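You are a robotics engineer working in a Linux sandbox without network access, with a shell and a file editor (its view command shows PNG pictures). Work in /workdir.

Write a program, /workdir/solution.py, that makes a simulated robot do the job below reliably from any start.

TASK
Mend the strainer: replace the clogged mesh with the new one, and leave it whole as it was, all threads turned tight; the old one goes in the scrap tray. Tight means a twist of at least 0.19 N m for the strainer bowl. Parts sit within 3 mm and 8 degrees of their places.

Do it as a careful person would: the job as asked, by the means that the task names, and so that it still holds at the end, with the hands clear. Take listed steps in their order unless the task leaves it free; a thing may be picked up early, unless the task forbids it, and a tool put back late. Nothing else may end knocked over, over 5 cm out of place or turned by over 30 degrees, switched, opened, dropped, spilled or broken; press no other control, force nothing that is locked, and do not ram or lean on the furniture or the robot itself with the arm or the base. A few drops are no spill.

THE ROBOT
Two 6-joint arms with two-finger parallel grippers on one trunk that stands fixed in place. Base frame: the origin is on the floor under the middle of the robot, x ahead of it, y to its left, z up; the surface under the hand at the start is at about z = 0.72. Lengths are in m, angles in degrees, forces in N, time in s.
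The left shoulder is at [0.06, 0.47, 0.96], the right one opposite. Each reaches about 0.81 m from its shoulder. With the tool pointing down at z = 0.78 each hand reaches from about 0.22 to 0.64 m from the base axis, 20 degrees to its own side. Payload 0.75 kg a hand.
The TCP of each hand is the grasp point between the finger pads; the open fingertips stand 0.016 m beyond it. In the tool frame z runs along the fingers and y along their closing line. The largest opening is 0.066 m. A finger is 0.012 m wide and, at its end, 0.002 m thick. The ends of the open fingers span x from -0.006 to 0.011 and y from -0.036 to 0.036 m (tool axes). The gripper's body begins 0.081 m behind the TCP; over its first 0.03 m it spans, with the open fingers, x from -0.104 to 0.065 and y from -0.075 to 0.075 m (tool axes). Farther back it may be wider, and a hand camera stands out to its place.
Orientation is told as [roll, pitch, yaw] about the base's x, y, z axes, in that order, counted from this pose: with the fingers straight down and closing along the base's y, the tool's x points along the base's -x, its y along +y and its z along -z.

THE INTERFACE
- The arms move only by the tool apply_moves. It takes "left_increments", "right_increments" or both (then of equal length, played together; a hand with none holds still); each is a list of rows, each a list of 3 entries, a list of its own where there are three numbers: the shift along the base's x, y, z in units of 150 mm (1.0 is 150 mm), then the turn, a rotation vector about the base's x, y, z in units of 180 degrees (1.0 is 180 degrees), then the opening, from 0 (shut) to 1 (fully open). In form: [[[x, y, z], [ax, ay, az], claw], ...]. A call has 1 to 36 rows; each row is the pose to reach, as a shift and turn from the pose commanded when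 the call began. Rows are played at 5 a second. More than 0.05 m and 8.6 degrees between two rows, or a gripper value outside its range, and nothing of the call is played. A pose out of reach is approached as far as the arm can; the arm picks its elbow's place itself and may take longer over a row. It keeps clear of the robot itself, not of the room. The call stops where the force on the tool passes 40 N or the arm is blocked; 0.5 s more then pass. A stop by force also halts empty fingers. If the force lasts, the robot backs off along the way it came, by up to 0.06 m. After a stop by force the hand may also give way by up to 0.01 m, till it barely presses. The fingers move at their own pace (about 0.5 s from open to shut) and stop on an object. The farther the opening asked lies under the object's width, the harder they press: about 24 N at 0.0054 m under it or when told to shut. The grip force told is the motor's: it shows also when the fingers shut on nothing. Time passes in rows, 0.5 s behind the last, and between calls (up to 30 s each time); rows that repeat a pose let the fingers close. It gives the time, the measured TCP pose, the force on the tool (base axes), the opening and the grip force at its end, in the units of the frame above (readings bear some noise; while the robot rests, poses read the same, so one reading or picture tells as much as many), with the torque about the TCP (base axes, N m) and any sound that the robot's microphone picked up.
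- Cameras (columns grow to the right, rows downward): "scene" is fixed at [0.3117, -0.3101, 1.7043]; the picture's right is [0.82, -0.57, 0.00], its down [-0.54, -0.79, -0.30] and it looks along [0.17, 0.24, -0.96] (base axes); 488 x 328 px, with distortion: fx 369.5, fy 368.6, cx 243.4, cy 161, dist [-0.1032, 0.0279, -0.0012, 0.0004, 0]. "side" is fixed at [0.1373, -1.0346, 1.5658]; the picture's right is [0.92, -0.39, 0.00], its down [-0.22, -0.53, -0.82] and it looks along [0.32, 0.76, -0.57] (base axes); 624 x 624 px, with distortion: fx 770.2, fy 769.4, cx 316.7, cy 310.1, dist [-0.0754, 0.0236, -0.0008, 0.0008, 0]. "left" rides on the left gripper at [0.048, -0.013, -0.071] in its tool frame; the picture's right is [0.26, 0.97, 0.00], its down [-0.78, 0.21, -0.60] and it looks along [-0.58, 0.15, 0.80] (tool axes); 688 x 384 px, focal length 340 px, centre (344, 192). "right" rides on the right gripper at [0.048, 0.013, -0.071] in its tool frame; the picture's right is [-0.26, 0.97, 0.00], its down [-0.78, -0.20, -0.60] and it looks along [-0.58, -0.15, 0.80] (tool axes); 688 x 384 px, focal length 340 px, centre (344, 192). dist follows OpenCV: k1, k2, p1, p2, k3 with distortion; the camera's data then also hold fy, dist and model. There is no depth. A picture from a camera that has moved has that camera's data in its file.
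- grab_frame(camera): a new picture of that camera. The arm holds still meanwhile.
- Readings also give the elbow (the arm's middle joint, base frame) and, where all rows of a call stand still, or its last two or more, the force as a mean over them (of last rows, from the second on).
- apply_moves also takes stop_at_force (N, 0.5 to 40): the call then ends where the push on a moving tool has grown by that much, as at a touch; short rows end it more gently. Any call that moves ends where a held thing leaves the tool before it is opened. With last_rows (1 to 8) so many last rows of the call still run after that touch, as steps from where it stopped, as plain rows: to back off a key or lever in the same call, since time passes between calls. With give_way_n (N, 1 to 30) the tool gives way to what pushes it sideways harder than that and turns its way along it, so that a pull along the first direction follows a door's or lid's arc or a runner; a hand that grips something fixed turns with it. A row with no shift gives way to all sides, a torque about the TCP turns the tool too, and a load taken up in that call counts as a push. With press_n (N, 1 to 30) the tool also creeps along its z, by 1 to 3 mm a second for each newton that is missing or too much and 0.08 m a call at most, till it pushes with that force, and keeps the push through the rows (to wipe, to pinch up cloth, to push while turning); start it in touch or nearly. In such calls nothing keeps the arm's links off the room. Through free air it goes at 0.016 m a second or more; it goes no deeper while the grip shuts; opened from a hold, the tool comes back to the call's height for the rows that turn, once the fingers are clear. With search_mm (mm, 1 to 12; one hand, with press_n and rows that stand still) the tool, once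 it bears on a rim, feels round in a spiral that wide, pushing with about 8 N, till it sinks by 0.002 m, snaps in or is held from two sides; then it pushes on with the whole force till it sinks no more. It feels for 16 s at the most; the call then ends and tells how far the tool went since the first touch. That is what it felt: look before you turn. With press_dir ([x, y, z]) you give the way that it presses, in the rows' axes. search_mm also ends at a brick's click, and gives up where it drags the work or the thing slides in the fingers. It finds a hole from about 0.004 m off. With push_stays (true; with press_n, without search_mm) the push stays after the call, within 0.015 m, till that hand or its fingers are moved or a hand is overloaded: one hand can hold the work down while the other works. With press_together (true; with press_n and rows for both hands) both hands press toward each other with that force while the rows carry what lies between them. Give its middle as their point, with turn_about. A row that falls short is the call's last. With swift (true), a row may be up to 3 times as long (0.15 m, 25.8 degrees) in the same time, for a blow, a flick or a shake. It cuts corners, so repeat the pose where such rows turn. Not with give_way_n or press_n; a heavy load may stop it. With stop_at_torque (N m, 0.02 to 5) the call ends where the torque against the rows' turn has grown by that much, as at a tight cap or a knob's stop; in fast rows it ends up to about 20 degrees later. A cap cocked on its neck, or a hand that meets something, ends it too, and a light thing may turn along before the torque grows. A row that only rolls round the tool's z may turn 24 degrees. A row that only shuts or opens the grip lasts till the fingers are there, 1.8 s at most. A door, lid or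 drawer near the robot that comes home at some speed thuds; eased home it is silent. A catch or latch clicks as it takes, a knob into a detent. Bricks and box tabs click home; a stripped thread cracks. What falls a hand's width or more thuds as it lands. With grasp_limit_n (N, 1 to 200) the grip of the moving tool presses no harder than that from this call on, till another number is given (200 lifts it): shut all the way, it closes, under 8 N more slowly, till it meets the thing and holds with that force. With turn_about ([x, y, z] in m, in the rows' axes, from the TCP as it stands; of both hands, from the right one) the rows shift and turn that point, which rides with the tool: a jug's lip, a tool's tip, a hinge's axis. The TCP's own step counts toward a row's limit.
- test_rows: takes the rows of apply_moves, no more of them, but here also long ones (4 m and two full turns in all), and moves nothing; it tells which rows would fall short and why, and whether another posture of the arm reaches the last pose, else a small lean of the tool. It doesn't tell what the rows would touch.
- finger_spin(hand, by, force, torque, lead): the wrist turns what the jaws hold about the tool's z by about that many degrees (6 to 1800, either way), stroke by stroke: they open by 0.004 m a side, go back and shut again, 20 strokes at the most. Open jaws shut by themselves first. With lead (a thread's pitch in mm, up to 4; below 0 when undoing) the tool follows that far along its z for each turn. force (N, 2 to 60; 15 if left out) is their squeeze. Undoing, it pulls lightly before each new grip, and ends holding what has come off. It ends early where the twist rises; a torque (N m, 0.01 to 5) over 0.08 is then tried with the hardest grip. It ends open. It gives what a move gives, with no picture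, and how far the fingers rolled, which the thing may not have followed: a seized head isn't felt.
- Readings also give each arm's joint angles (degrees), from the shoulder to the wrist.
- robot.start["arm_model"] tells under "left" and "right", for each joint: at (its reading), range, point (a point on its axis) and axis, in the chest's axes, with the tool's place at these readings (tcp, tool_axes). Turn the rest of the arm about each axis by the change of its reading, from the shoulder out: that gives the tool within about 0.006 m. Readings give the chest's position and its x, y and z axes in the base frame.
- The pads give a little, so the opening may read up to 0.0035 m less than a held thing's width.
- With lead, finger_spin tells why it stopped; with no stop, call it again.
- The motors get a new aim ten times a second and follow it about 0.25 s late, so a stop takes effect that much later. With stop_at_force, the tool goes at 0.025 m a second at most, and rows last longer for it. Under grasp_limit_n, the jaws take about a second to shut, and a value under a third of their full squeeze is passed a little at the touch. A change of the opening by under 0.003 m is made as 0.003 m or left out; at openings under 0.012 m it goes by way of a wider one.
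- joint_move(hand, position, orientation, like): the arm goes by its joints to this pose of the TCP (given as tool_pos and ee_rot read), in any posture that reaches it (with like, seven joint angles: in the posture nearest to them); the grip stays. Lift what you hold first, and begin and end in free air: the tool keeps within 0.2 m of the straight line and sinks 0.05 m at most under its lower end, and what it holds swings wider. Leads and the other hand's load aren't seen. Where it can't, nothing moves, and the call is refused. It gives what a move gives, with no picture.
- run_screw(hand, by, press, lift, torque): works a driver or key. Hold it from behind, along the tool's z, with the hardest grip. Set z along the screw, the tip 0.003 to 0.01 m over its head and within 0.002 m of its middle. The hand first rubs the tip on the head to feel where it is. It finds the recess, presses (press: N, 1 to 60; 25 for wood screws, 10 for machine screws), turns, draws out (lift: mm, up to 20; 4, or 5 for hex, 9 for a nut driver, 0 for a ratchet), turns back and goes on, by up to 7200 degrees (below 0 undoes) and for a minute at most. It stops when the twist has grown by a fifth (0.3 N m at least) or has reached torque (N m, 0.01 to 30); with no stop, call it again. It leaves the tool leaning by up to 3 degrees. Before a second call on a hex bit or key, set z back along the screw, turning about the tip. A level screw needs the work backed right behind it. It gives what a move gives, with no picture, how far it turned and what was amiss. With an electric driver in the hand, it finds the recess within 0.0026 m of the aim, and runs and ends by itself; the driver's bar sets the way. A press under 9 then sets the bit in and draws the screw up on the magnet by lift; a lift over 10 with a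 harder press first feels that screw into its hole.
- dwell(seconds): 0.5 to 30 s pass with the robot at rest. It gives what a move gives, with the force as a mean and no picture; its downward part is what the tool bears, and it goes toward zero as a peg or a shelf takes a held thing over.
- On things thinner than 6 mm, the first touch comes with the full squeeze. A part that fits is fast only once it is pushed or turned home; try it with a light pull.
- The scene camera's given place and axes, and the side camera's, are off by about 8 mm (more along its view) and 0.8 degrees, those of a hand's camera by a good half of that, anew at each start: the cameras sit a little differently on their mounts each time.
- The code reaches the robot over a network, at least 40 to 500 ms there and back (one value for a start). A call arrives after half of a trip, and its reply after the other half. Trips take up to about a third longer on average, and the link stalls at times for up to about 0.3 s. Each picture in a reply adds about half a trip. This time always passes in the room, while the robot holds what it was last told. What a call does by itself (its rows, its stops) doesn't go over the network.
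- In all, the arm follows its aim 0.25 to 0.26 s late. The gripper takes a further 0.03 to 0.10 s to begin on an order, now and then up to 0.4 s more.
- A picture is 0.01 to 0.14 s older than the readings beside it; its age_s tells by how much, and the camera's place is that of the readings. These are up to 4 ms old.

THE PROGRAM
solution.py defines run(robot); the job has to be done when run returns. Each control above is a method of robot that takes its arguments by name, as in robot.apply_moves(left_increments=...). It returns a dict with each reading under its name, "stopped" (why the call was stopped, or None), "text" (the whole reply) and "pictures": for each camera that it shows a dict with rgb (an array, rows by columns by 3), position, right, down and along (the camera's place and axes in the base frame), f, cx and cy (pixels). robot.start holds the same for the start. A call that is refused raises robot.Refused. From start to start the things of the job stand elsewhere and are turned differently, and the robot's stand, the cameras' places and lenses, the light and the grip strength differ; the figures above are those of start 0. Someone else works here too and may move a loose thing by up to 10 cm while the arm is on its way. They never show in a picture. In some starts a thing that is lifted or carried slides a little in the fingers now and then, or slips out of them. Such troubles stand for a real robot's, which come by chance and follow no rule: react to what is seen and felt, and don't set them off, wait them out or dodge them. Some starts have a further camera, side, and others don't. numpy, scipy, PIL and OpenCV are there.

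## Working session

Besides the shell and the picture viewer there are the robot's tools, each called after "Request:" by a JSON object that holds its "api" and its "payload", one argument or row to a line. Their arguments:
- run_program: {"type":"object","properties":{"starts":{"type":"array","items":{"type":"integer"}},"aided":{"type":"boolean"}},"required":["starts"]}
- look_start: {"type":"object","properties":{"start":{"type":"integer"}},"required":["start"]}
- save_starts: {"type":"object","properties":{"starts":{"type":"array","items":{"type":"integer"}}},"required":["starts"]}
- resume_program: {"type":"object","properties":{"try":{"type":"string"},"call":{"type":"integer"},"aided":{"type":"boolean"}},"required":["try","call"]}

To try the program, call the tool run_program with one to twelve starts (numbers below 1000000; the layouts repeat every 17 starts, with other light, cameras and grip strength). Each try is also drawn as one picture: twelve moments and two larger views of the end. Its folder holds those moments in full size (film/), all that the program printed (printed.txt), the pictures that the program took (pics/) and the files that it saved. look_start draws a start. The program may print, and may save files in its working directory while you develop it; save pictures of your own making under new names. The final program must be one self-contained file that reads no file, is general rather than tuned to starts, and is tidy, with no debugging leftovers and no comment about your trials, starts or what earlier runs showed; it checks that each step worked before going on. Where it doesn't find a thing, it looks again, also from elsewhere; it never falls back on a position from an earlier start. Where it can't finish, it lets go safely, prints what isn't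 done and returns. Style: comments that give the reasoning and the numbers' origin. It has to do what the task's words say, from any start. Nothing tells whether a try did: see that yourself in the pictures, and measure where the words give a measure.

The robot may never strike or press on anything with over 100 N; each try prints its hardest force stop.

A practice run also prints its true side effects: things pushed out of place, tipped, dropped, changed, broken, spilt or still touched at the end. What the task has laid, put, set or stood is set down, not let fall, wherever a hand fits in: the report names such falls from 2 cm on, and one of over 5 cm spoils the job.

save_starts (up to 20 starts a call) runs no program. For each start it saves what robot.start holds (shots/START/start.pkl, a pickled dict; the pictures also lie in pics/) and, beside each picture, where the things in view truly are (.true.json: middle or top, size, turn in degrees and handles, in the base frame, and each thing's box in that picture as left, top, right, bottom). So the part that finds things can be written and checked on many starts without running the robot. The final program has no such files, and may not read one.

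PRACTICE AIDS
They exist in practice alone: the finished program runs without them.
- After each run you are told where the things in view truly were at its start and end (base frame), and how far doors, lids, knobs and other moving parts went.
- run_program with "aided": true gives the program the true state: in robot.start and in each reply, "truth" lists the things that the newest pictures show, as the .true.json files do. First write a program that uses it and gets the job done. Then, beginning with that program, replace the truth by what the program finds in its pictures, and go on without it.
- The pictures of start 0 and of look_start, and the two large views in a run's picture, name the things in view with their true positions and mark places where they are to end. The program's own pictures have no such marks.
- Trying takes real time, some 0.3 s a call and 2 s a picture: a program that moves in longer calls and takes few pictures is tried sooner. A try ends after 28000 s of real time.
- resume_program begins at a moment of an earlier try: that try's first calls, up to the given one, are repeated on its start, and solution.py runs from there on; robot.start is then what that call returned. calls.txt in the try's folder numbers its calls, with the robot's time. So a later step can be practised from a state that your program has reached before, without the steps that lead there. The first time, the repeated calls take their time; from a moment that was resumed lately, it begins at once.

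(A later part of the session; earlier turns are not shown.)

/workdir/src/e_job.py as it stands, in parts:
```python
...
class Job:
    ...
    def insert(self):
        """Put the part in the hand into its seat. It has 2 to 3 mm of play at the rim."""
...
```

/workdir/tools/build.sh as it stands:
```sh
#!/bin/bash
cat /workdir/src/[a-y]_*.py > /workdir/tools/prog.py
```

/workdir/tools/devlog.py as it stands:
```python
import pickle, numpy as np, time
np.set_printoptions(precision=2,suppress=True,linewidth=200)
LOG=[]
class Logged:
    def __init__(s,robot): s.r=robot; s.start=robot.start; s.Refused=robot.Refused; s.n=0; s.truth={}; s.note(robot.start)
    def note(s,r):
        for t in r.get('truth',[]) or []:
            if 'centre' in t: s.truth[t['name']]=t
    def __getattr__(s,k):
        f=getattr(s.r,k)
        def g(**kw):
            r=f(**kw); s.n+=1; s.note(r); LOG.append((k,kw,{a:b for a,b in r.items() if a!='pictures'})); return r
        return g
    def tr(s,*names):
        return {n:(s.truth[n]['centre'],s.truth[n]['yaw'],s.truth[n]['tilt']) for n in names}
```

```bash
cd /workdir; sed -n 1,330p src/e_job.py
```

```text
# ---------------------------------------------------------------- the job

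PAD = np.array([0.003, 0.0, 0.008])     # the middle of the finger pads, in the tool frame
# Rolled nearly half round, the hand carries its camera on the far side, so that the camera
# looks down on the work even where the fingers lean forward to gain reach.
FLIPPED = 160
ROLLS = (FLIPPED, -FLIPPED, 130, -130, 100, -100, 65, -65, 30, -30, 0)
LEANS = range(0, -49, -6)
SEEN, SURELY_SEEN = 0.35, 0.55          # a fit's merit where a part is expected, and anywhere else
# The thread runs free for three turns, and may catch up to a turn late. Then the twist grows by
# 0.016 N m a degree to 0.3 N m, and steeply beyond. The wrist's reading of it wavers by
# 0.05 N m, and the bowl would roll out of the jaws at 0.75 N m.
FREE_TURN, UNDO_TURN, LONGEST_TURN, TIGHT_TWIST = 1040, 1300, 1560, 0.30


class Mishap(Exception):
    """Something did not go as planned, and the step has to begin afresh."""


def tilt_of(pose):
    return angle_between(pose[:3, 2], UP)


def grip_pose(height, lean):
    """The tool in a part's frame, with the pads at this height on its axis."""
    return frame(UP * height, tool_axes(0, lean)) @ frame(-PAD)


class Job:
    def __init__(self, robot):
        self.robot, self.bench = robot, Bench()
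        self.arms = [Arm(robot, "right"), Arm(robot, "left")]
        self.arm = None                 # the arm at work; the other one rests at the side
        self.part = self.held = None    # the part in the hand, and its pose in the tool frame
        self.width = 0.0                # what the opening reads while that part is held
        self.last_seen = np.zeros(3)    # where it was taken, or where it slipped out
        self.turned = 0                 # degrees by which the bowl has been turned in this go

    # ---- getting about

    def load(self):
        """The part in the hand, as solids in the tool frame."""
        return [apply(self.held, self.part.cloud)] if self.part else []

    def check(self, reply):
        if self.part and self.arm.opening < self.width - 0.004:
            raise Mishap(f"the {self.part.name} slipped out of the fingers")
        if reply["stopped"]:
            raise Mishap(reply["stopped"])

    def travel(self, end):
        """Take the empty hand over everything to the end pose."""
        arm = self.arm
        headroom = self.bench.headroom(hand_solids(FULL_OPENING), 0.025)
        # It also stays over the height of a standing bowl, as things may have been moved unseen.
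        path = arm.route(end, lambda pose: max(headroom(pose), BOARD_Z + BOWL.height + 0.04 - pose[2, 3]))
        if path[0][2, 3] > arm.pose[2, 3] + 0.005:
            self.check(arm.move(path[0], pace=0.012))
        if arm.astray:
            arm.wake()
        self.check(arm.move(*path[1:], end))

    def rest(self):
        if self.arm:
            arm = self.arm
            spot = arm.shoulder + arm.into_kit[:3, :3] @ [0.25, 0.03 * arm.side, 0.03]
            self.travel(frame(spot, tool_axes(arm.heading(spot) + FLIPPED * arm.side)))
        self.arm = None

    def use(self, arm):
        if arm is not self.arm:
            self.rest()
            self.arm = arm
            arm.errors[STAND] = np.r_[self.bench.stand[:2, 3], rotvec(self.bench.stand[:3, :3])[2]]
            arm.doubt_kit(0.001, 0.001)

    def nearest_arms(self, point):
        return sorted(self.arms, key=lambda arm: np.linalg.norm(arm.shoulder - point))

    # ---- seeing

    def look(self):
        arm = self.arm
        view = arm.look(self.bench.solids() + [apply(arm.pose, solid) for solid in self.load()])
        self.bench.move_stand(level_pose(*arm.errors[STAND]))
        return view

    def survey(self, spot, arm=None, distance=0.28):
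        """Look down on a spot, with the part of the picture that the fingers leave free."""
        self.use(arm or self.nearest_arms(spot)[0])
        arm = self.arm
        axes = tool_axes(arm.heading(spot) + FLIPPED * arm.side, -30)
        eye = spot - distance * axes @ unit(np.array([-0.38, 0, 1]))
        self.travel(arm.drawn_in(frame(eye, axes) @ frame(-arm.mount[:3, 3])))
        view = self.look()
        if view.fit.sound:
            self.bench.note_bare_wood(view)
        return view

    def surveys(self, near):
        """Views of a place, and then of all the table, the nearer places first."""
        yield self.survey(np.r_[near[:2], BOARD_Z])
        spots = [np.array([x, y, BOARD_Z]) for x in (-0.07, 0.04, 0.15) for y in (-0.42, -0.27, -0.12, 0.12, 0.27, 0.4)]
        for spot in sorted(spots, key=lambda spot: np.linalg.norm(spot - near) + 0.2 * (spot[1] * near[1] < 0)):
            yield self.survey(spot)

    def find_kit(self):
        """Place the kit frame from a fixed camera, and set each arm's errors by a first look."""
        for self.arm in self.arms:
            self.arm.wake()
            spot = self.arm.shoulder + [0.25, 0.03 * self.arm.side, 0.03]
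            self.check(self.arm.move(*self.arm.route(frame(spot, tool_axes(FLIPPED * self.arm.side)), lambda pose: 0)))
        self.arm = None
        for camera in sorted({"scene", "side"} & set(self.robot.start["pictures"])):
            view = View(self.robot.grab_frame(camera=camera)["pictures"][camera])
            kit, area = match_level(view, np.array([0.5, 0, BOARD_Z]), (0.25, 0.35), np.radians(np.arange(-44, 45, 2)),
                                    [(BOARD, WOOD, 1), (PLATE, SLATE, 1)])
            if area > 0.02:
                break
        else:
            raise Trouble("the kit's board is not to be seen")
        for arm in self.arms:
            arm.into_kit = np.linalg.inv(kit)
        for arm in self.nearest_arms(np.zeros(3))[::-1]:
            views = (self.survey(np.array([x, 0.12 * arm.side, BOARD_Z]), arm, 0.32) for x in (0.03, -0.03, 0.09))
            if not any(view.fit.sound and view.fit.stand_hits > 25 for view in views):
                raise Trouble(f"the {arm.name} camera does not make out the strainer's stand")
            for x in (0.1, -0.02):
                view = self.survey(np.array([x, 0.2 * arm.side, BOARD_Z]), arm)
                if self.bench.tray is None:
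                    self.see_tray(view)
                if NEW_MESH not in self.bench.poses:
                    self.search(NEW_MESH, view)
        # Nothing is taken apart before the new mesh and the place for the old one are known.
        if self.bench.tray is None:
            self.find_tray()
        if NEW_MESH not in self.bench.poses:
            self.find(NEW_MESH)

    def see_tray(self, view):
        """Look for the red tray: within 0.12 m of where it was, or else anywhere on the board."""
        old = self.bench.tray
        middle, half = (np.r_[BOARD[:2], 0], BOARD[2:]) if old is None else (old[:3, 3], (0.12, 0.12))
        view.hide([apply(self.arm.pose, solid) for solid in finger_solids(self.arm.opening) + self.load()])
        tray, area = match_level(view, middle + UP * 0.75, half, np.radians(np.arange(-90, 90, 6)),
                                 [(TRAY, RED, 1), (TRAY, WOOD, -1)])
        # An eighth of the tray must show; the old mesh alone is smaller than that.
        if area > 0.002:
            self.bench.tray = tray
        return area > 0.002

    def find_tray(self):
        if not any(map(self.see_tray, self.surveys((self.bench.stand if self.bench.tray is None else self.bench.tray)[:3, 3]))):
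            raise Trouble("the scrap tray is nowhere to be seen")

    def track(self, part, view):
        """Whether the part is where it was thought to be; its pose is bettered if so."""
        pose, seated = self.bench.poses[part], self.bench.on_strainer(part)
        fit = part.track(view, pose, (0.002, 0.004, 0.15) if seated else (0.005, 0.002, 0.15), NECK_Z * seated)
        if fit.merit > SEEN:
            self.bench.poses[part] = fit.pose
        return fit.merit > SEEN

    def search(self, part, view):
        """Whether the part stands or lies anywhere in the view, off the strainer."""
        bench, eye = self.bench, view.pose[:3, 3]
        # The edges of board and stand are left out, or their corners would pass for a lying part.
        known = np.vstack([board_edges(eye)[0], apply(bench.stand, stand_edges(eye)[0])])
        view.hide([apply(self.arm.pose, finger) for finger in finger_solids(self.arm.opening)] + list(known[:, None])
                  + bench.solids(part) + [cylinder(0.017, NECK_Z, 0.865) + bench.axis(0)])
        fits = [fit for fit in part.search(view, bench.ground) if fit.merit > SURELY_SEEN]
        if not fits:
            return False
        # One outline can suit several poses, so a view from 0.07 m aside decides among them.
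        spot = part.middle(fits[0].pose)
        aside = 0.07 * unit(np.cross(UP, spot - self.nearest_arms(spot)[0].shoulder))
        view = self.survey(np.r_[(spot + aside * np.sign(aside @ (spot - eye)))[:2], BOARD_Z])
        best = max((part.track(view, fit.pose, (0.002, 0.002, 0.04)) for fit in fits), key=lambda fit: fit.merit)
        if best.merit > SEEN:
            bench.poses[part] = best.pose
        return best.merit > SEEN

    def find(self, part):
        """Look for a part where it was, on the strainer and all over the table."""
        bench = self.bench
        for view in self.surveys(part.middle(bench.poses[part]) if part in bench.poses else self.last_seen):
            if part in bench.poses and self.track(part, view):
                return
            if self.may_sit(part) and view.shows(view.project(bench.axis(part.seat + part.height))):
                # It may have fallen back into its seat, and sit there askew.
                fit = part.track(view, frame(bench.axis(part.seat + 0.003)), (0.002, 0.005, 3), NECK_Z)
                if fit.merit > SURELY_SEEN:
                    bench.poses[part] = fit.pose
                    return
            if self.search(part, view):
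                return
        raise Trouble(f"the {part.name} is nowhere to be seen")

    def may_sit(self, part):
        """Whether the strainer is in a state to have this part on top."""
        others = [other for other in self.bench.poses if other is not part and self.bench.on_strainer(other)]
        return len(others) == {PLUG: 1, BOWL: 2}.get(part, 0)

    def feel(self, view):
        """Measure how the part lies in the fingers; returns how far its foot has slid."""
        part, pose = self.part, self.arm.pose
        before, pad = pose @ self.held, apply(pose, PAD)
        floor = NECK_Z * (np.linalg.norm((before - self.bench.stand)[:2, 3]) < 0.015)
        down = unit(UP - pose[2, 1] * pose[:3, 1])
        across = np.cross(pose[:3, 1], down)
        # The flat pads let it slide down, along them and turn about their closing line; the
        # other ways are only the camera's own error.
        placed = lambda x: shifted(turned(before, x[3] * pose[:3, 1] + x[4] * across, pad),
                                   x[0] * down + x[1] * across + x[2] * pose[:3, 1])
        still = part.fit(view, placed, [0.002, 0.0015, 0.0004, 0.012, 0.004], floor, True)
        slid = part.fit(view, placed, [0.009, 0.003, 0.0004, 0.06, 0.004], floor, True)
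        fit = slid if slid.merit > still.merit + 0.05 else still
        if fit.merit > 0.3:
            self.held = np.linalg.inv(pose) @ fit.pose
        return np.linalg.norm((pose @ self.held - before)[:3, 3])

    # ---- planning

    def fits(self, arm, tool, *rises):
        """Whether the arm can go straight down to this pose from the heights that `rises` ask for."""
        if arm.stretch(tool) > WRIST_REACH or rises[0](tool) > 0:
            return False
        return arm.reaches(tool) and arm.stretch(shifted(tool, UP * max(rises[1](tool), 0))) <= WRIST_REACH

    def stances(self, part, arm):
        """Ways to take a part: (cost, its pose, the grip's lean on it, the tilt to set it down at)."""
        pose = self.bench.poses[part]
        middle, tilt = part.middle(pose), tilt_of(pose)
        if tilt < 25:
            return [(k - lean, part.posed(middle, 0, arm.heading(middle) + roll * arm.side), lean, 0)
                    for lean in LEANS for k, roll in enumerate(ROLLS)]
        toward = np.degrees(np.arctan2(pose[1, 2], pose[0, 2]))
        stances = []
        for yaw in (toward, toward + 180) if part.bore else (toward,):
            for sign in (-1, 1):
                stance = part.posed(middle, sign * tilt, yaw + 90 - 90 * sign)
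                # Taken with the fingers slanting from its top end, and set down with the opposite
                # slant, it comes up by 90 degrees.
                for slant in (45, 40, 50):
                    lean = sign * (tilt - slant)
                    stances.append((5 * sign, stance, lean, sign * max(0, abs(lean) - 90 + slant)))
                # Failing that, it is laid down again, turned so that it can be taken that way.
                stances += [(100 + abs(slant), stance, sign * (tilt - slant), sign * tilt) for slant in (0, 20, -20, 35)]
        return stances

    def placing(self, arm, part, held, spots, tilt, roll):
        """A pose for the part on the first of the spots that the hand can set it down on."""
        load, hand = [apply(held, part.cloud)], hand_solids(FULL_OPENING)
        rises = self.bench.headroom(hand, 0.005, part), self.bench.headroom(hand + load, 0.012, part)
        # What stays lying gets its top end toward the shoulder; otherwise the roll changes least.
        rolls = ((0, 25, -25) if tilt < 0 else (FLIPPED, -FLIPPED)) if abs(tilt) > 50 else ROLLS
        rolls = sorted((arm.side * each for each in rolls), key=lambda each: abs(each - roll))
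        for spot in spots:
            for each in rolls:
                pose = part.resting(spot, tilt, arm.heading(spot) + each)
                if self.fits(arm, shifted(pose, 0.002 * UP) @ np.linalg.inv(held), *rises):
                    return pose
        return None

    def plan(self, part, spots, failed):
        """The arm, grip and tilt with which to take the part and set it on one of spots(arm), or None."""
        pose, hand = self.bench.poses[part], hand_solids(FULL_OPENING)
        height, self.width = part.holds[int(tilt_of(pose) >= 25)]
        places, ways = {arm: spots(arm) for arm in self.arms}, []
        for rank, arm in enumerate(self.nearest_arms(pose[:3, 3])):
            spot = places[arm][0]
            for cost, stance, lean, tilt in self.stances(part, arm):
                grip = grip_pose(height, lean)
                take, put = stance @ grip, part.resting(spot, tilt, arm.heading(spot) + FLIPPED * arm.side) @ grip
                # A millimetre of stretch past the easy reach counts as much as a degree of lean.
                cost += 7 * rank + 1000 * min(0.05, sum(max(0, arm.stretch(tool) - EASY_REACH) for tool in (take, put)))
                # What has gone wrong once, as by glare, is tried from another side the next time.
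                cost += 15 * sum(np.linalg.norm(gap(take, tool)[3:]) < 0.3 for tool in failed)
                if arm.stretch(take) <= WRIST_REACH:
                    ways.append((cost, arm, stance, grip, tilt))
        beside = self.bench.headroom(hand, 0.004, part)
        for _, arm, stance, grip, tilt in sorted(ways, key=lambda way: way[0]):
            take, held = stance @ grip, np.linalg.inv(grip)
            if (beside(take) <= 0 and self.fits(arm, take, beside, self.bench.headroom(hand + [apply(held, part.cloud)], 0.012, part))
                    and self.placing(arm, part, held, places[arm], tilt, arm.roll(take)) is not None):
                self.bench.poses[part] = stance
                return arm, grip, tilt
        return None

    # ---- carrying

    def above(self, part, tool):
        """The pose over this one at which the fingertips are 0.012 m higher than the part."""
        top = apply(self.bench.poses[part], part.cloud)[:, 2].max()
        tips = apply(tool, np.vstack(finger_solids(FULL_OPENING)))[:, 2].min()
        return self.arm.drawn_in(shifted(tool, UP * (top + 0.012 - tips)), LONGEST_REACH)

    def approach(self, part, grip):
        """Bring the open fingers round the part, having seen from just above that it is there."""
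        tool = lambda: self.bench.poses[part] @ grip
        self.travel(self.above(part, tool()))
        for _ in range(3):
            aimed = tool()
            if not self.track(part, self.look()):
                raise Mishap(f"the {part.name} is not where it was")
            if np.linalg.norm(gap(aimed, tool())[:3]) < 0.005:
                break
            self.check(self.arm.move(self.above(part, tool())))
        self.check(self.arm.move(self.above(part, tool()), tool(), pace=0.008))
        self.check(self.arm.settle(tool()))

    def shut(self, part):
        self.check(self.arm.set_claw(0.0))
        if abs(self.arm.opening - self.width) > 0.003:
            raise Mishap(f"the fingers did not close on the {part.name}")

    def take(self, part, grip):
        arm = self.arm
        self.approach(part, grip)
        self.shut(part)
        self.part, self.held = part, np.linalg.inv(grip)
        self.last_seen = self.bench.poses.pop(part)[:3, 3]
        start = arm.pose
        rise = self.bench.headroom(hand_solids(self.width) + self.load(), 0.015)(start)
        self.check(arm.move(shifted(start, 0.014 * UP), pace=0.005, free=False))
        if part is BOWL and arm.pose[2, 3] < start[2, 3] + 0.003:
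            self.recover()
            self.unscrew()
            raise Mishap("the bowl's thread still held it")
        self.check(arm.move(arm.drawn_in(shifted(start, UP * max(rise, 0.03)), LONGEST_REACH), pace=0.012))
```

```bash
cd /workdir; sed -n 330,700p src/e_job.py; cat tools/dev.py
```

```text
        self.check(arm.move(arm.drawn_in(shifted(start, UP * max(rise, 0.03)), LONGEST_REACH), pace=0.012))
        self.feel(self.look())

    def bring(self, spots, tilt, in_tray=False):
        """Carry the part till it hangs over one of spots(arm); returns the pose that it is to have."""
        arm, part = self.arm, self.part
        for _ in range(5):
            goal = self.placing(arm, part, self.held, spots(arm), tilt, arm.roll(arm.pose))
            if goal is None:
                raise Mishap(f"the {part.name} cannot be set down as it is held")
            headroom = self.bench.headroom(hand_solids(self.width) + self.load(), 0.015)
            ground = self.bench.headroom(self.load(), 0)
            # It is carried no higher than it must be: 0.02 m over the board.
            path = arm.route(goal @ np.linalg.inv(self.held), lambda pose: max(headroom(pose), ground(pose) + 0.02))
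            if path[0][2, 3] > arm.pose[2, 3] + 0.005:
                self.check(arm.move(path[0], pace=0.01))
            self.check(arm.move(*path[1:], pace=0.014))
            view = self.look()
            self.feel(view)
            if in_tray and not self.see_tray(view):
                self.check(arm.move(arm.drawn_in(shifted(arm.pose, 0.1 * UP))))
                if not self.see_tray(self.look()):
                    raise Mishap("the tray is not where it was")
            if np.linalg.norm((spots(arm) - part.middle(goal))[:, :2], axis=1).min() < 0.02:
                return goal
        raise Mishap(f"the place for the {part.name} keeps changing")

    def let_go(self, goal):
        """Open, go up, and see whether the part stays at the goal."""
        arm, part = self.arm, self.part
        self.check(arm.set_claw(1.0))
        self.bench.poses[part], self.part = goal, None
        self.check(arm.move(self.above(part, arm.pose), pace=0.008))
        if not self.track(part, self.look()):
            raise Mishap(f"the {part.name} did not stay as it was put")

    def set_down(self, spots, tilt=0, in_tray=False):
        goal = self.bring(spots, tilt, in_tray)
        tool = goal @ np.linalg.inv(self.held)
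        self.check(self.arm.move(shifted(tool, 0.006 * UP), pace=0.006))
        # The soft arm takes up 3 mm too much without harm, and the height is known to that.
        self.check(self.arm.move(shifted(tool, -0.003 * UP), pace=0.003, free=False))
        self.let_go(self.part.resting(np.r_[goal[:2, 3], self.bench.ground(goal[:3, 3])], 0, 0) if 0 < abs(tilt) < 50 else goal)

    def insert(self):
        """Put the part in the hand into its seat. It has 2 to 3 mm of play at the rim."""
        arm, part = self.arm, self.part
        axes = self.bring(self.seating(part), 0)[:3, :3]
        tool = lambda z, aside=0: frame(self.bench.axis(z) + aside, axes) @ np.linalg.inv(self.held)
        for aside in np.vstack([np.zeros((2, 3)), ring(0.002, 0, 5)]):
            self.check(arm.move(tool(part.rim + 0.005, aside), pace=0.006))
            self.feel(self.look())
            self.check(arm.settle(tool(part.rim + 0.003, aside)))
            # Friction may leave the hand 0.008 m short; on the rim, the soft arm presses with 4 N.
            self.check(arm.move(tool(part.rim - 0.015, aside), pace=0.002, free=False))
            self.feel(self.look())
            # The bowl stands round the mesh even on the rim, so that it may be let go either way.
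            if part is BOWL or (arm.pose @ self.held)[2, 3] < part.rim - 0.003:
                self.check(arm.move(tool(part.seat - 0.002, aside), pace=0.003, free=False))
                return self.let_go(frame(self.bench.axis(part.seat), axes))
            arm.doubt_kit(0.0005, 0)
        raise Mishap(f"the {part.name} does not go in")

    def seating(self, part):
        return lambda arm: [self.bench.axis(part.seat)]

    def parking(self, part, near, lies=False):
        return lambda arm: self.bench.free_spots(part, near, np.hypot(part.radius, lies * part.height / 2), arm.shoulder)

    def recover(self):
        """After a mishap: set down what is held, open the hand and raise it."""
        arm, part = self.arm, self.part
        if part and arm.opening >= self.width - 0.004:
            pose = arm.pose @ self.held
            if np.linalg.norm(pose[:3, 3] - self.last_seen) > 0.008:
                lies = tilt_of(pose) > 50
                try:
                    return self.set_down(self.parking(part, pose[:3, 3], lies), 90 * lies)
                except (Mishap, Trouble):
                    if self.part:
                        # No good place is within reach, so it goes down on whatever is under it.
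                        drop = self.bench.headroom(hand_solids(self.width) + self.load(), 0)(arm.pose)
                        arm.move(shifted(arm.pose, UP * min(drop, 0)), pace=0.006, free=False)
            else:
                self.bench.poses[part] = pose
        if self.part:
            self.last_seen, self.part = arm.pose[:3, 3], None
        arm.set_claw(1.0)
        arm.move(arm.drawn_in(shifted(arm.pose, 0.04 * UP)), pace=0.01, free=False)
        arm.doubt_kit(0.003, 0.001)

    def carry(self, part, spots, put, done):
        """Take a part to one of spots(arm) and put() it there, till done() holds for what is seen."""
        sure, failed = self.bench.on_strainer(part), []
        for _ in range(10):
            way = None
            try:
                if not sure:
                    self.find(part)
                if done():
                    return
                pose = self.bench.poses[part]
                lies = tilt_of(pose) >= 25
                direct = not lies and self.plan(part, spots, failed)
                # What lies, or cannot go straight to its place, is first stood up on the board.
                places = self.parking(part, pose[:3, 3] if lies else self.bench.axis(0), lies)
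                way = direct or self.plan(part, places, failed)
                if not way:
                    self.make_room(part)
                    continue
                arm, grip, tilt = way
                failed.append(self.bench.poses[part] @ grip)
                self.use(arm)
                self.take(part, grip)
                put() if direct else self.set_down(places, tilt)
                failed.pop()
                sure = True
            except Mishap as mishap:
                print(f"Trying again: {mishap}.")
                self.recover()
                sure = False
        raise Trouble(f"the {part.name} could not be put in its place")

    def make_room(self, part):
        """Move away the nearest loose part that may keep the hand from this one."""
        poses, spot = self.bench.poses, part.middle(self.bench.poses[part])
        distance = lambda other: np.linalg.norm((other.middle(poses[other]) - spot)[:2])
        others = [other for other in (BOWL, NEW_MESH) if other is not part and other in poses
                  and not self.bench.on_strainer(other) and distance(other) < 0.14]
        if not others:
            raise Trouble(f"no hand gets at the {part.name} where it is")
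        other = min(others, key=distance)
        spots = self.parking(other, np.array([-0.06, spot[1] - 0.3 * np.sign(spot[1]), 0]))
        self.carry(other, spots, lambda: self.set_down(spots), lambda: distance(other) > 0.14 and tilt_of(poses[other]) < 25)

    def park(self, part):
        spots = self.parking(part, self.bench.axis(0) + 0.05 * unit(self.nearest_arms(np.zeros(3))[0].shoulder * [0, 1, 0]))
        self.carry(part, spots, lambda: self.set_down(spots),
                   lambda: not self.bench.on_strainer(part) and tilt_of(self.bench.poses[part]) < 25)

    def scrap(self, part):
        self.find_tray()
        spots = lambda arm: self.bench.tray[:3, 3] + np.vstack([TRAY_Z * UP, ring(0.015, TRAY_Z, 4)])
        self.carry(part, spots, lambda: self.set_down(spots, in_tray=True),
                   lambda: within(TRAY, self.bench.tray, part.middle(self.bench.poses[part]), -0.012))

    def seat(self, part):
        def done():
            pose = self.bench.poses[part]
            off = pose[:3, 3] - self.bench.axis(part.seat)
            return tilt_of(pose) < 8 and np.hypot(*off[:2]) < 0.004 and abs(off[2]) < 0.003
        self.carry(part, self.seating(part), self.insert, done)

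    # ---- the thread

    def strokes(self):
        """The arm, grip and swing to either side with which the bowl is turned.

        Where upright fingers do not reach, they lean, and the hand goes round on a cone.
        """
        for lean in (0, 8, 12, 16, 20, 25, 30):
            for arm in self.nearest_arms(self.bench.axis(NECK_Z)):
                grip, foot = grip_pose(BOWL.holds[0][0], lean), self.bench.axis(BOWL.seat)
                for swing in range(150, 59, -10):
                    tools = [frame(foot, rotation(UP * np.radians(arm.heading(foot) + side * swing))) @ grip for side in (1, -1)]
                    if all(arm.reaches(tool) for tool in tools):
                        return arm, grip, swing
        raise Trouble("no hand reaches the bowl to turn it")

    def swing(self, pose, angle, climb=0.0, **options):
        """Carry the hand from this pose round the strainer's axis; returns the pose aimed at."""
        shares = np.linspace(0, 1, int(abs(angle) / 7.5) + 2)[1:]
        path = [shifted(turned(pose, UP * np.radians(angle * share), self.bench.axis(0)), UP * climb * share) for share in shares]
        self.arm.follow(path, free=self.arm.claw > 0, **options)
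        return path[-1]

    def twist_felt(self):
        """The twist against closing, as the mean of two readings."""
        replies = self.arm.reply, self.robot.dwell(seconds=0.5)
        return -np.mean([reply[self.arm.name + "_moment"] for reply in replies], 0) @ self.arm.pose[:3, 2]

    def turn_bowl(self, way, fast):
        """Undo the bowl (way 1) or close it (-1), stroke by stroke; returns whether it came tight."""
        arm, grip, swing = self.strokes()
        self.use(arm)
        self.width, heading = BOWL.holds[0][1], arm.heading(self.bench.axis(0))
        # How far the bowl stands over its tight height follows from how far it has been turned.
        level = lambda: np.clip((BOWL_TIGHT_Z if way > 0 else BOWL.seat) + way * PITCH * self.turned / 360, BOWL_TIGHT_Z, BOWL.seat)
        tool = lambda roll: frame(self.bench.axis(level()), rotation(UP * np.radians(heading + roll))) @ grip
        self.travel(self.above(BOWL, tool(0)))
        self.look()
        self.check(arm.move(self.above(BOWL, tool(0)), tool(0), pace=0.008))
        roll, drags, twist = 0, [], 0
        while twist < TIGHT_TWIST and self.turned < (UNDO_TURN if way > 0 else LONGEST_TURN):
            self.swing(tool(roll), -way * swing - roll)
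            self.check(arm.reply)
            roll = -way * swing
            self.look()
            self.check(arm.settle(tool(roll)))
            self.shut(BOWL)
            pose = arm.pose
            while way * roll < swing and twist < TIGHT_TWIST:
                # Near the end of the thread it goes in steps of 5 degrees, and 2 once the twist rises.
                step = 2 if twist > 0.15 else max(5, fast * (FREE_TURN - self.turned))
                angle, z = min(swing - way * roll, 2 * swing if way > 0 else step), level()
                roll, self.turned = roll + way * angle, self.turned + angle
                pose = self.swing(pose, way * angle, level() - z, **({"stop_at_torque": 0.4} if way < 0 and angle > 5 else {}))
                if arm.reply["stopped"] or arm.opening < self.width - 0.003:
                    self.turned -= angle
                    raise Mishap(arm.reply["stopped"] or "the bowl slipped in the fingers")
                if way < 0:
                    # What the wrist reads while the thread runs free is its own friction.
                    drags.append(self.twist_felt())
                    twist = drags[-1] - np.clip(np.percentile(drags, 25), 0.03, 0.15)
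            self.check(arm.set_claw(1.0))
            arm.doubt_kit(0.001, 0.0003)
            self.look()
        self.swing(tool(roll), -roll)
        self.bench.poses[BOWL] = frame(self.bench.axis(level()))
        self.check(arm.move(self.above(BOWL, tool(0)), pace=0.01))
        return twist >= TIGHT_TWIST

    def work_thread(self, way):
        """Turn the bowl all the way; returns whether it came tight, and whether it is seen to be down."""
        self.turned = 0
        for attempt in range(5):
            try:
                tight = self.turn_bowl(way, fast=attempt == 0)
                if not self.track(BOWL, self.look()):
                    self.find(BOWL)
                down = self.bench.poses[BOWL][2, 3] < (BOWL_TIGHT_Z + BOWL.seat) / 2
                return tight, down and self.bench.on_strainer(BOWL)
            except Mishap as mishap:
                print(f"Trying again: {mishap}.")
                self.recover()
                self.find(BOWL)
                if not self.bench.on_strainer(BOWL):
                    return False, False
        raise Trouble("the bowl cannot be turned")

    def unscrew(self):
        if all(self.work_thread(1)[1] for _ in range(3)):
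            raise Trouble("the bowl's thread does not come undone")

    def close(self):
        """Put the bowl on and screw it down; if its thread does not take, begin anew."""
        for _ in range(3):
            self.seat(BOWL)
            if all(self.work_thread(-1)):
                return
            print("Trying again: the bowl did not come down tight.")
            if self.bench.on_strainer(BOWL):
                self.unscrew()
                self.park(BOWL)
        raise Trouble("the bowl's thread does not come tight")


def run(robot):
    job = Job(robot)
    steps = [("find the kit", job.find_kit),
             ("unscrew the bowl", job.unscrew),
             ("take the bowl off", lambda: job.park(BOWL)),
             ("take the plug off", lambda: job.park(PLUG)),
             ("put the clogged mesh in the scrap tray", lambda: job.scrap(OLD_MESH)),
             ("put the new mesh in", lambda: job.seat(NEW_MESH)),
             ("put the plug back", lambda: job.seat(PLUG)),
             ("screw the bowl back on tight", job.close),
             ("see that the clogged mesh is still in the tray", lambda: job.scrap(OLD_MESH)),
             ("draw the hand back", job.rest)]
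    failures = (Trouble, Mishap, robot.Refused)
    try:
        while steps:
            steps[0][1]()
            steps.pop(0)
        print("The strainer is mended.")
    except failures as failure:
        print(f"Giving up: {failure}. Not done: {'; '.join(name for name, _ in steps)}.")
        for step in (job.recover, job.rest) if job.arm else ():
            try:
                step()
            except failures as failure:
                print(f"The hand could not be drawn back: {failure}.")
# development wrapper: runs the real program, logs what it does beside the truth (never fed back)
import sys,time,traceback,pickle,numpy as np,cv2
sys.path.insert(0,'/workdir/tools')
from devlog import Logged,LOG
import prog as P
TN={'bowl':'strainer bowl','plug':'mesh plug','clogged mesh':'clogged mesh','new mesh':'new mesh'}
VIEWS=[]; G={}
f=lambda a,k=1e3:'['+' '.join('%.1f'%(x*k) for x in np.ravel(a))+']'
def S(): 
    t=G['rb'].truth.get('strainer kit board'); return (np.array(t['centre'])-[.04,0,0])*[1,1,0] if t else None
def true(part):
    t=G['rb'].truth.get(TN[part.name])
    return (np.array(t['centre'])-S(),t['tilt']) if t and S() is not None else (None,None)
def cmp(part,pose):
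    c,t=true(part); m=part.middle(pose)
    return f"at {f(m)} tilt {P.tilt_of(pose):.0f}"+(f" err {f(m-c)} truetilt {t}" if c is not None else '')
def wrap(cls,name,after=None,before=None):
    g=getattr(cls,name)
    def h(self,*a,**k):
        if before: before(self,*a,**k)
        r=g(self,*a,**k)
        if after: after(self,r,*a,**k)
        return r
    setattr(cls,name,h)
def caller(n=3): return sys._getframe(n).f_code.co_name
def looked(j,v):
    a=j.arm; t=G['rb'].truth.get('strainer stand'); st=''
    if t and S() is not None: st=f" true {f((np.array(t['centre'])-S())[:2])} {t['yaw']}"
    print(f"look#{len(VIEWS)} c{G['rb'].n} {caller()} {a.name} {v.fit.good.sum()}/{len(v.fit.good)} {'ok' if v.fit.sound else 'UNSOUND'} chg {f(P.gap(G['p0'],a.pose)[:3])} stand {f(a.errors[P.STAND][:2])}{st}")
    pic=dict(v.picture); pic['rgb']=cv2.imencode('.jpg',pic['rgb'],[1,97,cv2.IMWRITE_JPEG_SAMPLING_FACTOR,cv2.IMWRITE_JPEG_SAMPLING_FACTOR_444])[1]
    VIEWS.append(dict(picture=pic,pose=v.pose,tool=a.pose,opening=a.opening,wood=v.wood,hand=a.name,tag=caller(),truth=dict(G['rb'].truth),S=S(),part=j.part and j.part.name,held=j.held,stand=j.bench.stand,tray=j.bench.tray,poses={p.name:q for p,q in j.bench.poses.items()},mount=a.mount,fits=[],errors=a.errors.copy(),cov=a.covariance.copy(),angles=a.angles,kit=getattr(v.fit,'debug',None)))
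def fitted(p,fit,view,*a,**k):
    if VIEWS and caller(4)!='search': VIEWS[-1]['fits'].append((p.name,fit.pose,fit.merit,getattr(fit,'debug',None)))
    G['merits']=G.get('merits',[])[-1:]+[round(float(fit.merit),2)]
def searched(p,fits,*a):
    for fit in fits[:1]: print(f"  search {p.name} merit {fit.merit:.2f}",cmp(p,fit.pose)); VIEWS[-1]['fits'].append((p.name,fit.pose,fit.merit,getattr(fit,'debug',None)))
wrap(P.Job,'look',looked,lambda j:G.update(p0=j.arm.pose))
wrap(P.Part,'fit',fitted); wrap(P.Part,'search',searched)
wrap(P.Job,'track',lambda j,r,p,v:print(f"  track {p.name} {r} {G['merits'][-1]}",cmp(p,j.bench.poses[p])))
wrap(P.Job,'feel',lambda j,r,v:print(f"  feel {j.part.name} {'SLID' if r>.004 else 'slid'} {r*1e3:.1f} {G['merits']}",cmp(j.part,j.arm.pose@j.held)))
wrap(P.Job,'see_tray',lambda j,r,v:print('  tray',r,j.bench.tray is not None and f(j.bench.tray[:2,3]),'true',S() is not None and 'scrap tray' in G['rb'].truth and f((G['rb'].truth['scrap tray']['centre']-S())[:2])))
wrap(P.Job,'plan',lambda j,r,p,s,fl:print(f"PLAN {p.name} {r[0].name} lean {P.angle_between(r[1][:3,2],-P.UP):.0f} roll {r[0].roll(j.bench.poses[p]@r[1]):.0f} tilt {r[2]:.0f} spot {f(s(r[0])[0])}" if r else f"PLAN {p.name} NONE"))
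wrap(P.Job,'search',lambda j,r,p,v:r and print(f"  FOUND {p.name}",cmp(p,j.bench.poses[p])))
wrap(P.Job,'work_thread',lambda j,r,w:print(f"THREAD {w} {r} turned {j.turned}"))
wrap(P.Job,'strokes',lambda j,r:print(f"STROKES {r[0].name} lean {P.angle_between(r[1][:3,2],-P.UP):.0f} swing {r[2]}"))
wrap(P.Job,'twist_felt',lambda j,r:print(f"  twist {r:.2f}"))
wrap(P.Job,'shut',lambda j,r,p:print(f"  shut {j.arm.opening}"))
wrap(P.Job,'parking',lambda j,r,*a:pickle.dump(j.bench.bare,open('bare.pkl','wb')))
def followed(a,r,poses,**k):
    print(f"    go c{G['rb'].n} t{r['time_s']:.0f} {caller(4)} {f(poses[-1][:3,3])} miss {f(P.gap(poses[-1],a.pose)[:3])} F {f(a.force,1)} w {a.opening} st {a.stretch(poses[-1]):.3f} lag {f(np.degrees(a.aim-a.angles)[:3],1)}",('STOP '+r['stopped']) if r['stopped'] else '',*[l[:150] for l in r['text'].split('\n') if any(w in l for w in('ound','thud','crack','click','short'))])
wrap(P.Arm,'follow',followed)
def run(robot,main=None):
    G['rb']=rb=Logged(robot); t0=time.process_time()
    try: (main or P.run)(rb)
    except Exception: print('CRASH',traceback.format_exc()[-1500:])
    finally:
        print('END cpu %.0f'%(time.process_time()-t0),'calls',rb.n,'views',len(VIEWS)); pickle.dump(VIEWS,open('views.pkl','wb')); pickle.dump(LOG,open('log.pkl','wb')); print('\n'*2600)
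```

```bash
cd /workdir; tools/build.sh; mkdir -p old/src_ctx5; cp src/* old/src_ctx5/; python3 -c "
import sys; sys.path.insert(0,'tools'); import dev"; ls runs | tail -5
```

```text
027_start137
027_start138
027_start143
027_start145
027_start146
```

Request:
{"api": "run_program", "payload": {
  "starts": [153,162,163,171,155,156],
  "aided": true
}}

```text
start 153: the program ran to its end; ended at 1173 s after 423 calls; force stops 0; side effects: none; picture: runs/028_start153/film.png
truly, at the start (base frame, m): new mesh middle [0.463, 0.127, 0.765], turned 153.0 degrees; mesh plug middle [0.513, -0.08, 0.852], turned -90.0 degrees; strainer bowl middle [0.513, -0.08, 0.831], turned -90.0 degrees; clogged mesh middle [0.513, -0.08, 0.815], turned -90.0 degrees; scrap tray top [0.583, -0.33, 0.736], turned -90.0 degrees; strainer stand middle [0.513, -0.08, 0.765], turned -90.0 degrees; strainer kit board middle [0.553, -0.08, 0.732], turned -90.0 degrees
truly, at the end (base frame, m): new mesh middle [0.516, -0.079, 0.815], turned 148.0 degrees; mesh plug middle [0.516, -0.078, 0.852], turned -87.0 degrees; strainer bowl middle [0.515, -0.079, 0.831], turned 131.0 degrees; clogged mesh middle [0.585, -0.329, 0.769], turned -116.0 degrees; scrap tray top [0.584, -0.329, 0.736], turned -90.0 degrees; scrap tray middle [0.584, -0.329, 0.744], turned -90.0 degrees; red thermometer middle [0.648, 0.496, 0.743], turned -90.0 degrees; blue valve cap middle [0.633, 0.565, 0.735], turned -90.0 degrees; blue thermometer middle [0.648, 0.424, 0.743], turned -90.0 degrees; blue valve cap middle [0.633, 0.63, 0.735], turned -90.0 degrees

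start 162: the program ran to its end; ended at 1089 s after 439 calls; force stops 0; side effects: none; picture: runs/028_start162/film.png
truly, at the start (base frame, m): new mesh middle [0.449, 0.17, 0.765], turned 36.0 degrees; mesh plug middle [0.463, -0.03, 0.852], turned -90.0 degrees; strainer bowl middle [0.463, -0.03, 0.831], turned -90.0 degrees; clogged mesh middle [0.463, -0.03, 0.815], turned -90.0 degrees; scrap tray top [0.533, -0.28, 0.736], turned -90.0 degrees; strainer stand middle [0.463, -0.03, 0.765], turned -90.0 degrees; strainer kit board middle [0.503, -0.03, 0.732], turned -90.0 degrees; scrap tray middle [0.533, -0.28, 0.744], turned -90.0 degrees
truly, at the end (base frame, m): new mesh middle [0.464, -0.029, 0.815], turned 30.0 degrees; mesh plug middle [0.464, -0.028, 0.852], turned 173.0 degrees; strainer bowl middle [0.463, -0.029, 0.831], turned 154.0 degrees; clogged mesh middle [0.533, -0.276, 0.769], turned -118.0 degrees; scrap tray top [0.534, -0.279, 0.736], turned -90.0 degrees; blue thermometer middle [0.598, 0.474, 0.743], turned -90.0 degrees; red thermometer middle [0.598, 0.546, 0.743], turned -90.0 degrees; blue valve cap middle [0.583, 0.615, 0.735], turned -90.0 degrees; scrap tray middle [0.534, -0.279, 0.744], turned -90.0 degrees; square parts block middle [0.629, 0.51, 0.733], turned -90.0 degrees; blue valve cap middle [0.583, 0.68, 0.735], turned -90.0 degrees; air vent middle [0.66, 0.474, 0.762], turned -90.0 degrees; air vent middle [0.66, 0.546, 0.762], turned -90.0 degrees; blue valve cap middle [0.648, 0.615, 0.735], turned -90.0 degrees

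start 163: the program ran to its end; ended at 993 s after 347 calls; force stops 0; side effects: none; picture: runs/028_start163/film.png
truly, at the start (base frame, m): new mesh middle [0.547, 0.312, 0.765], turned -143.0 degrees; mesh plug middle [0.463, 0.07, 0.852], turned -90.0 degrees; strainer bowl middle [0.463, 0.07, 0.831], turned -90.0 degrees; clogged mesh middle [0.463, 0.07, 0.815], turned -90.0 degrees; scrap tray top [0.533, -0.18, 0.736], turned -90.0 degrees; strainer stand middle [0.463, 0.07, 0.765], turned -90.0 degrees; strainer kit board middle [0.503, 0.07, 0.732], turned -90.0 degrees; scrap tray middle [0.533, -0.18, 0.744], turned -90.0 degrees
truly, at the end (base frame, m): new mesh middle [0.464, 0.07, 0.815], turned -170.0 degrees; mesh plug middle [0.463, 0.07, 0.852], turned -179.0 degrees; strainer bowl middle [0.463, 0.07, 0.831], turned -21.0 degrees; clogged mesh middle [0.536, -0.178, 0.769], turned -112.0 degrees; scrap tray top [0.533, -0.18, 0.736], turned -90.0 degrees; blue thermometer middle [0.598, 0.574, 0.743], turned -90.0 degrees; red thermometer middle [0.598, 0.646, 0.743], turned -90.0 degrees; air vent middle [0.66, 0.574, 0.762], turned -90.0 degrees; square parts block middle [0.629, 0.61, 0.733], turned -90.0 degrees; blue valve cap middle [0.583, 0.715, 0.735], turned -90.0 degrees; air vent middle [0.66, 0.646, 0.762], turned -90.0 degrees

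start 171: the program ran to its end; ended at 908 s after 322 calls; force stops 0; side effects: none; picture: runs/028_start171/film.png
truly, at the start (base frame, m): new mesh middle [0.405, 0.122, 0.765], turned -11.0 degrees; mesh plug middle [0.413, -0.03, 0.852], turned -90.0 degrees; strainer bowl middle [0.413, -0.03, 0.831], turned -90.0 degrees; clogged mesh middle [0.413, -0.03, 0.815], turned -90.0 degrees; scrap tray top [0.483, -0.28, 0.736], turned -90.0 degrees; strainer stand middle [0.413, -0.03, 0.765], turned -90.0 degrees; strainer kit board middle [0.453, -0.03, 0.732], turned -90.0 degrees; scrap tray middle [0.483, -0.28, 0.744], turned -90.0 degrees
truly, at the end (base frame, m): new mesh middle [0.412, -0.031, 0.815], turned -24.0 degrees; mesh plug middle [0.412, -0.031, 0.852], turned 3.0 degrees; strainer bowl middle [0.412, -0.031, 0.831], turned -36.0 degrees; clogged mesh middle [0.483, -0.278, 0.769], turned -118.0 degrees; scrap tray top [0.483, -0.28, 0.736], turned -90.0 degrees; blue thermometer middle [0.548, 0.474, 0.743], turned -90.0 degrees; red thermometer middle [0.548, 0.546, 0.743], turned -90.0 degrees; blue valve cap middle [0.533, 0.615, 0.735], turned -90.0 degrees; scrap tray middle [0.483, -0.28, 0.744], turned -90.0 degrees; square parts block middle [0.579, 0.51, 0.733], turned -90.0 degrees; air vent middle [0.61, 0.474, 0.762], turned -90.0 degrees; air vent middle [0.61, 0.546, 0.762], turned -90.0 degrees; blue valve cap middle [0.533, 0.68, 0.735], turned -90.0 degrees; blue valve cap middle [0.598, 0.615, 0.735], turned -90.0 degrees

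start 155: the program ran to its end; ended at 968 s after 316 calls; force stops 0; side effects: none; picture: runs/028_start155/film.png
truly, at the start (base frame, m): new mesh middle [0.553, 0.086, 0.765], turned 95.0 degrees; mesh plug middle [0.463, -0.08, 0.852], turned -90.0 degrees; strainer bowl middle [0.463, -0.08, 0.831], turned -90.0 degrees; clogged mesh middle [0.463, -0.08, 0.815], turned -90.0 degrees; scrap tray top [0.533, -0.33, 0.736], turned -90.0 degrees; strainer stand middle [0.463, -0.08, 0.765], turned -90.0 degrees; strainer kit board middle [0.503, -0.08, 0.732], turned -90.0 degrees
truly, at the end (base frame, m): new mesh middle [0.463, -0.08, 0.815], turned 81.0 degrees; mesh plug middle [0.463, -0.08, 0.852], turned 9.0 degrees; strainer bowl middle [0.463, -0.08, 0.831], turned -29.0 degrees; clogged mesh middle [0.532, -0.331, 0.769], turned -118.0 degrees; scrap tray top [0.533, -0.33, 0.736], turned -90.0 degrees; scrap tray middle [0.533, -0.33, 0.744], turned -90.0 degrees; red thermometer middle [0.598, 0.496, 0.743], turned -90.0 degrees; blue valve cap middle [0.583, 0.565, 0.735], turned -90.0 degrees; blue thermometer middle [0.598, 0.424, 0.743], turned -90.0 degrees; square parts block middle [0.629, 0.46, 0.733], turned -90.0 degrees; air vent middle [0.66, 0.496, 0.762], turned -90.0 degrees; air vent middle [0.66, 0.424, 0.762], turned -90.0 degrees; blue valve cap middle [0.648, 0.565, 0.735], turned -90.0 degrees

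start 156: the program ran to its end; ended at 999 s after 309 calls; force stops 0; side effects: none; picture: runs/028_start156/film.png
truly, at the start (base frame, m): new mesh middle [0.495, 0.131, 0.765], turned -26.0 degrees; mesh plug middle [0.413, -0.13, 0.852], turned -90.0 degrees; strainer bowl middle [0.413, -0.13, 0.831], turned -90.0 degrees; clogged mesh middle [0.413, -0.13, 0.815], turned -90.0 degrees; scrap tray top [0.483, -0.38, 0.736], turned -90.0 degrees; strainer stand middle [0.413, -0.13, 0.765], turned -90.0 degrees; scrap tray middle [0.483, -0.38, 0.744], turned -90.0 degrees; strainer kit board middle [0.453, -0.13, 0.732], turned -90.0 degrees; leaflet middle [0.765, -0.152, 0.853], turned -88.0 degrees
truly, at the end (base frame, m): new mesh middle [0.413, -0.13, 0.815], turned -35.0 degrees; mesh plug middle [0.413, -0.13, 0.852], turned -80.0 degrees; strainer bowl middle [0.413, -0.13, 0.831], turned -44.0 degrees; clogged mesh middle [0.482, -0.379, 0.769], turned -122.0 degrees; scrap tray top [0.483, -0.38, 0.736], turned -90.0 degrees; scrap tray middle [0.483, -0.38, 0.744], turned -90.0 degrees; blue valve cap middle [0.533, 0.515, 0.735], turned -90.0 degrees; red thermometer middle [0.548, 0.446, 0.743], turned -90.0 degrees; blue valve cap middle [0.533, 0.58, 0.735], turned -90.0 degrees; blue thermometer middle [0.548, 0.374, 0.743], turned -90.0 degrees; air vent middle [0.61, 0.446, 0.762], turned -90.0 degrees; blue valve cap middle [0.598, 0.515, 0.735], turned -90.0 degrees; square parts block middle [0.579, 0.41, 0.733], turned -90.0 degrees; blue valve cap middle [0.598, 0.58, 0.735], turned -90.0 degrees; air vent middle [0.61, 0.374, 0.762], turned -90.0 degrees; red handle middle [0.661, 0.555, 0.73],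 turned -94.0 degrees
```

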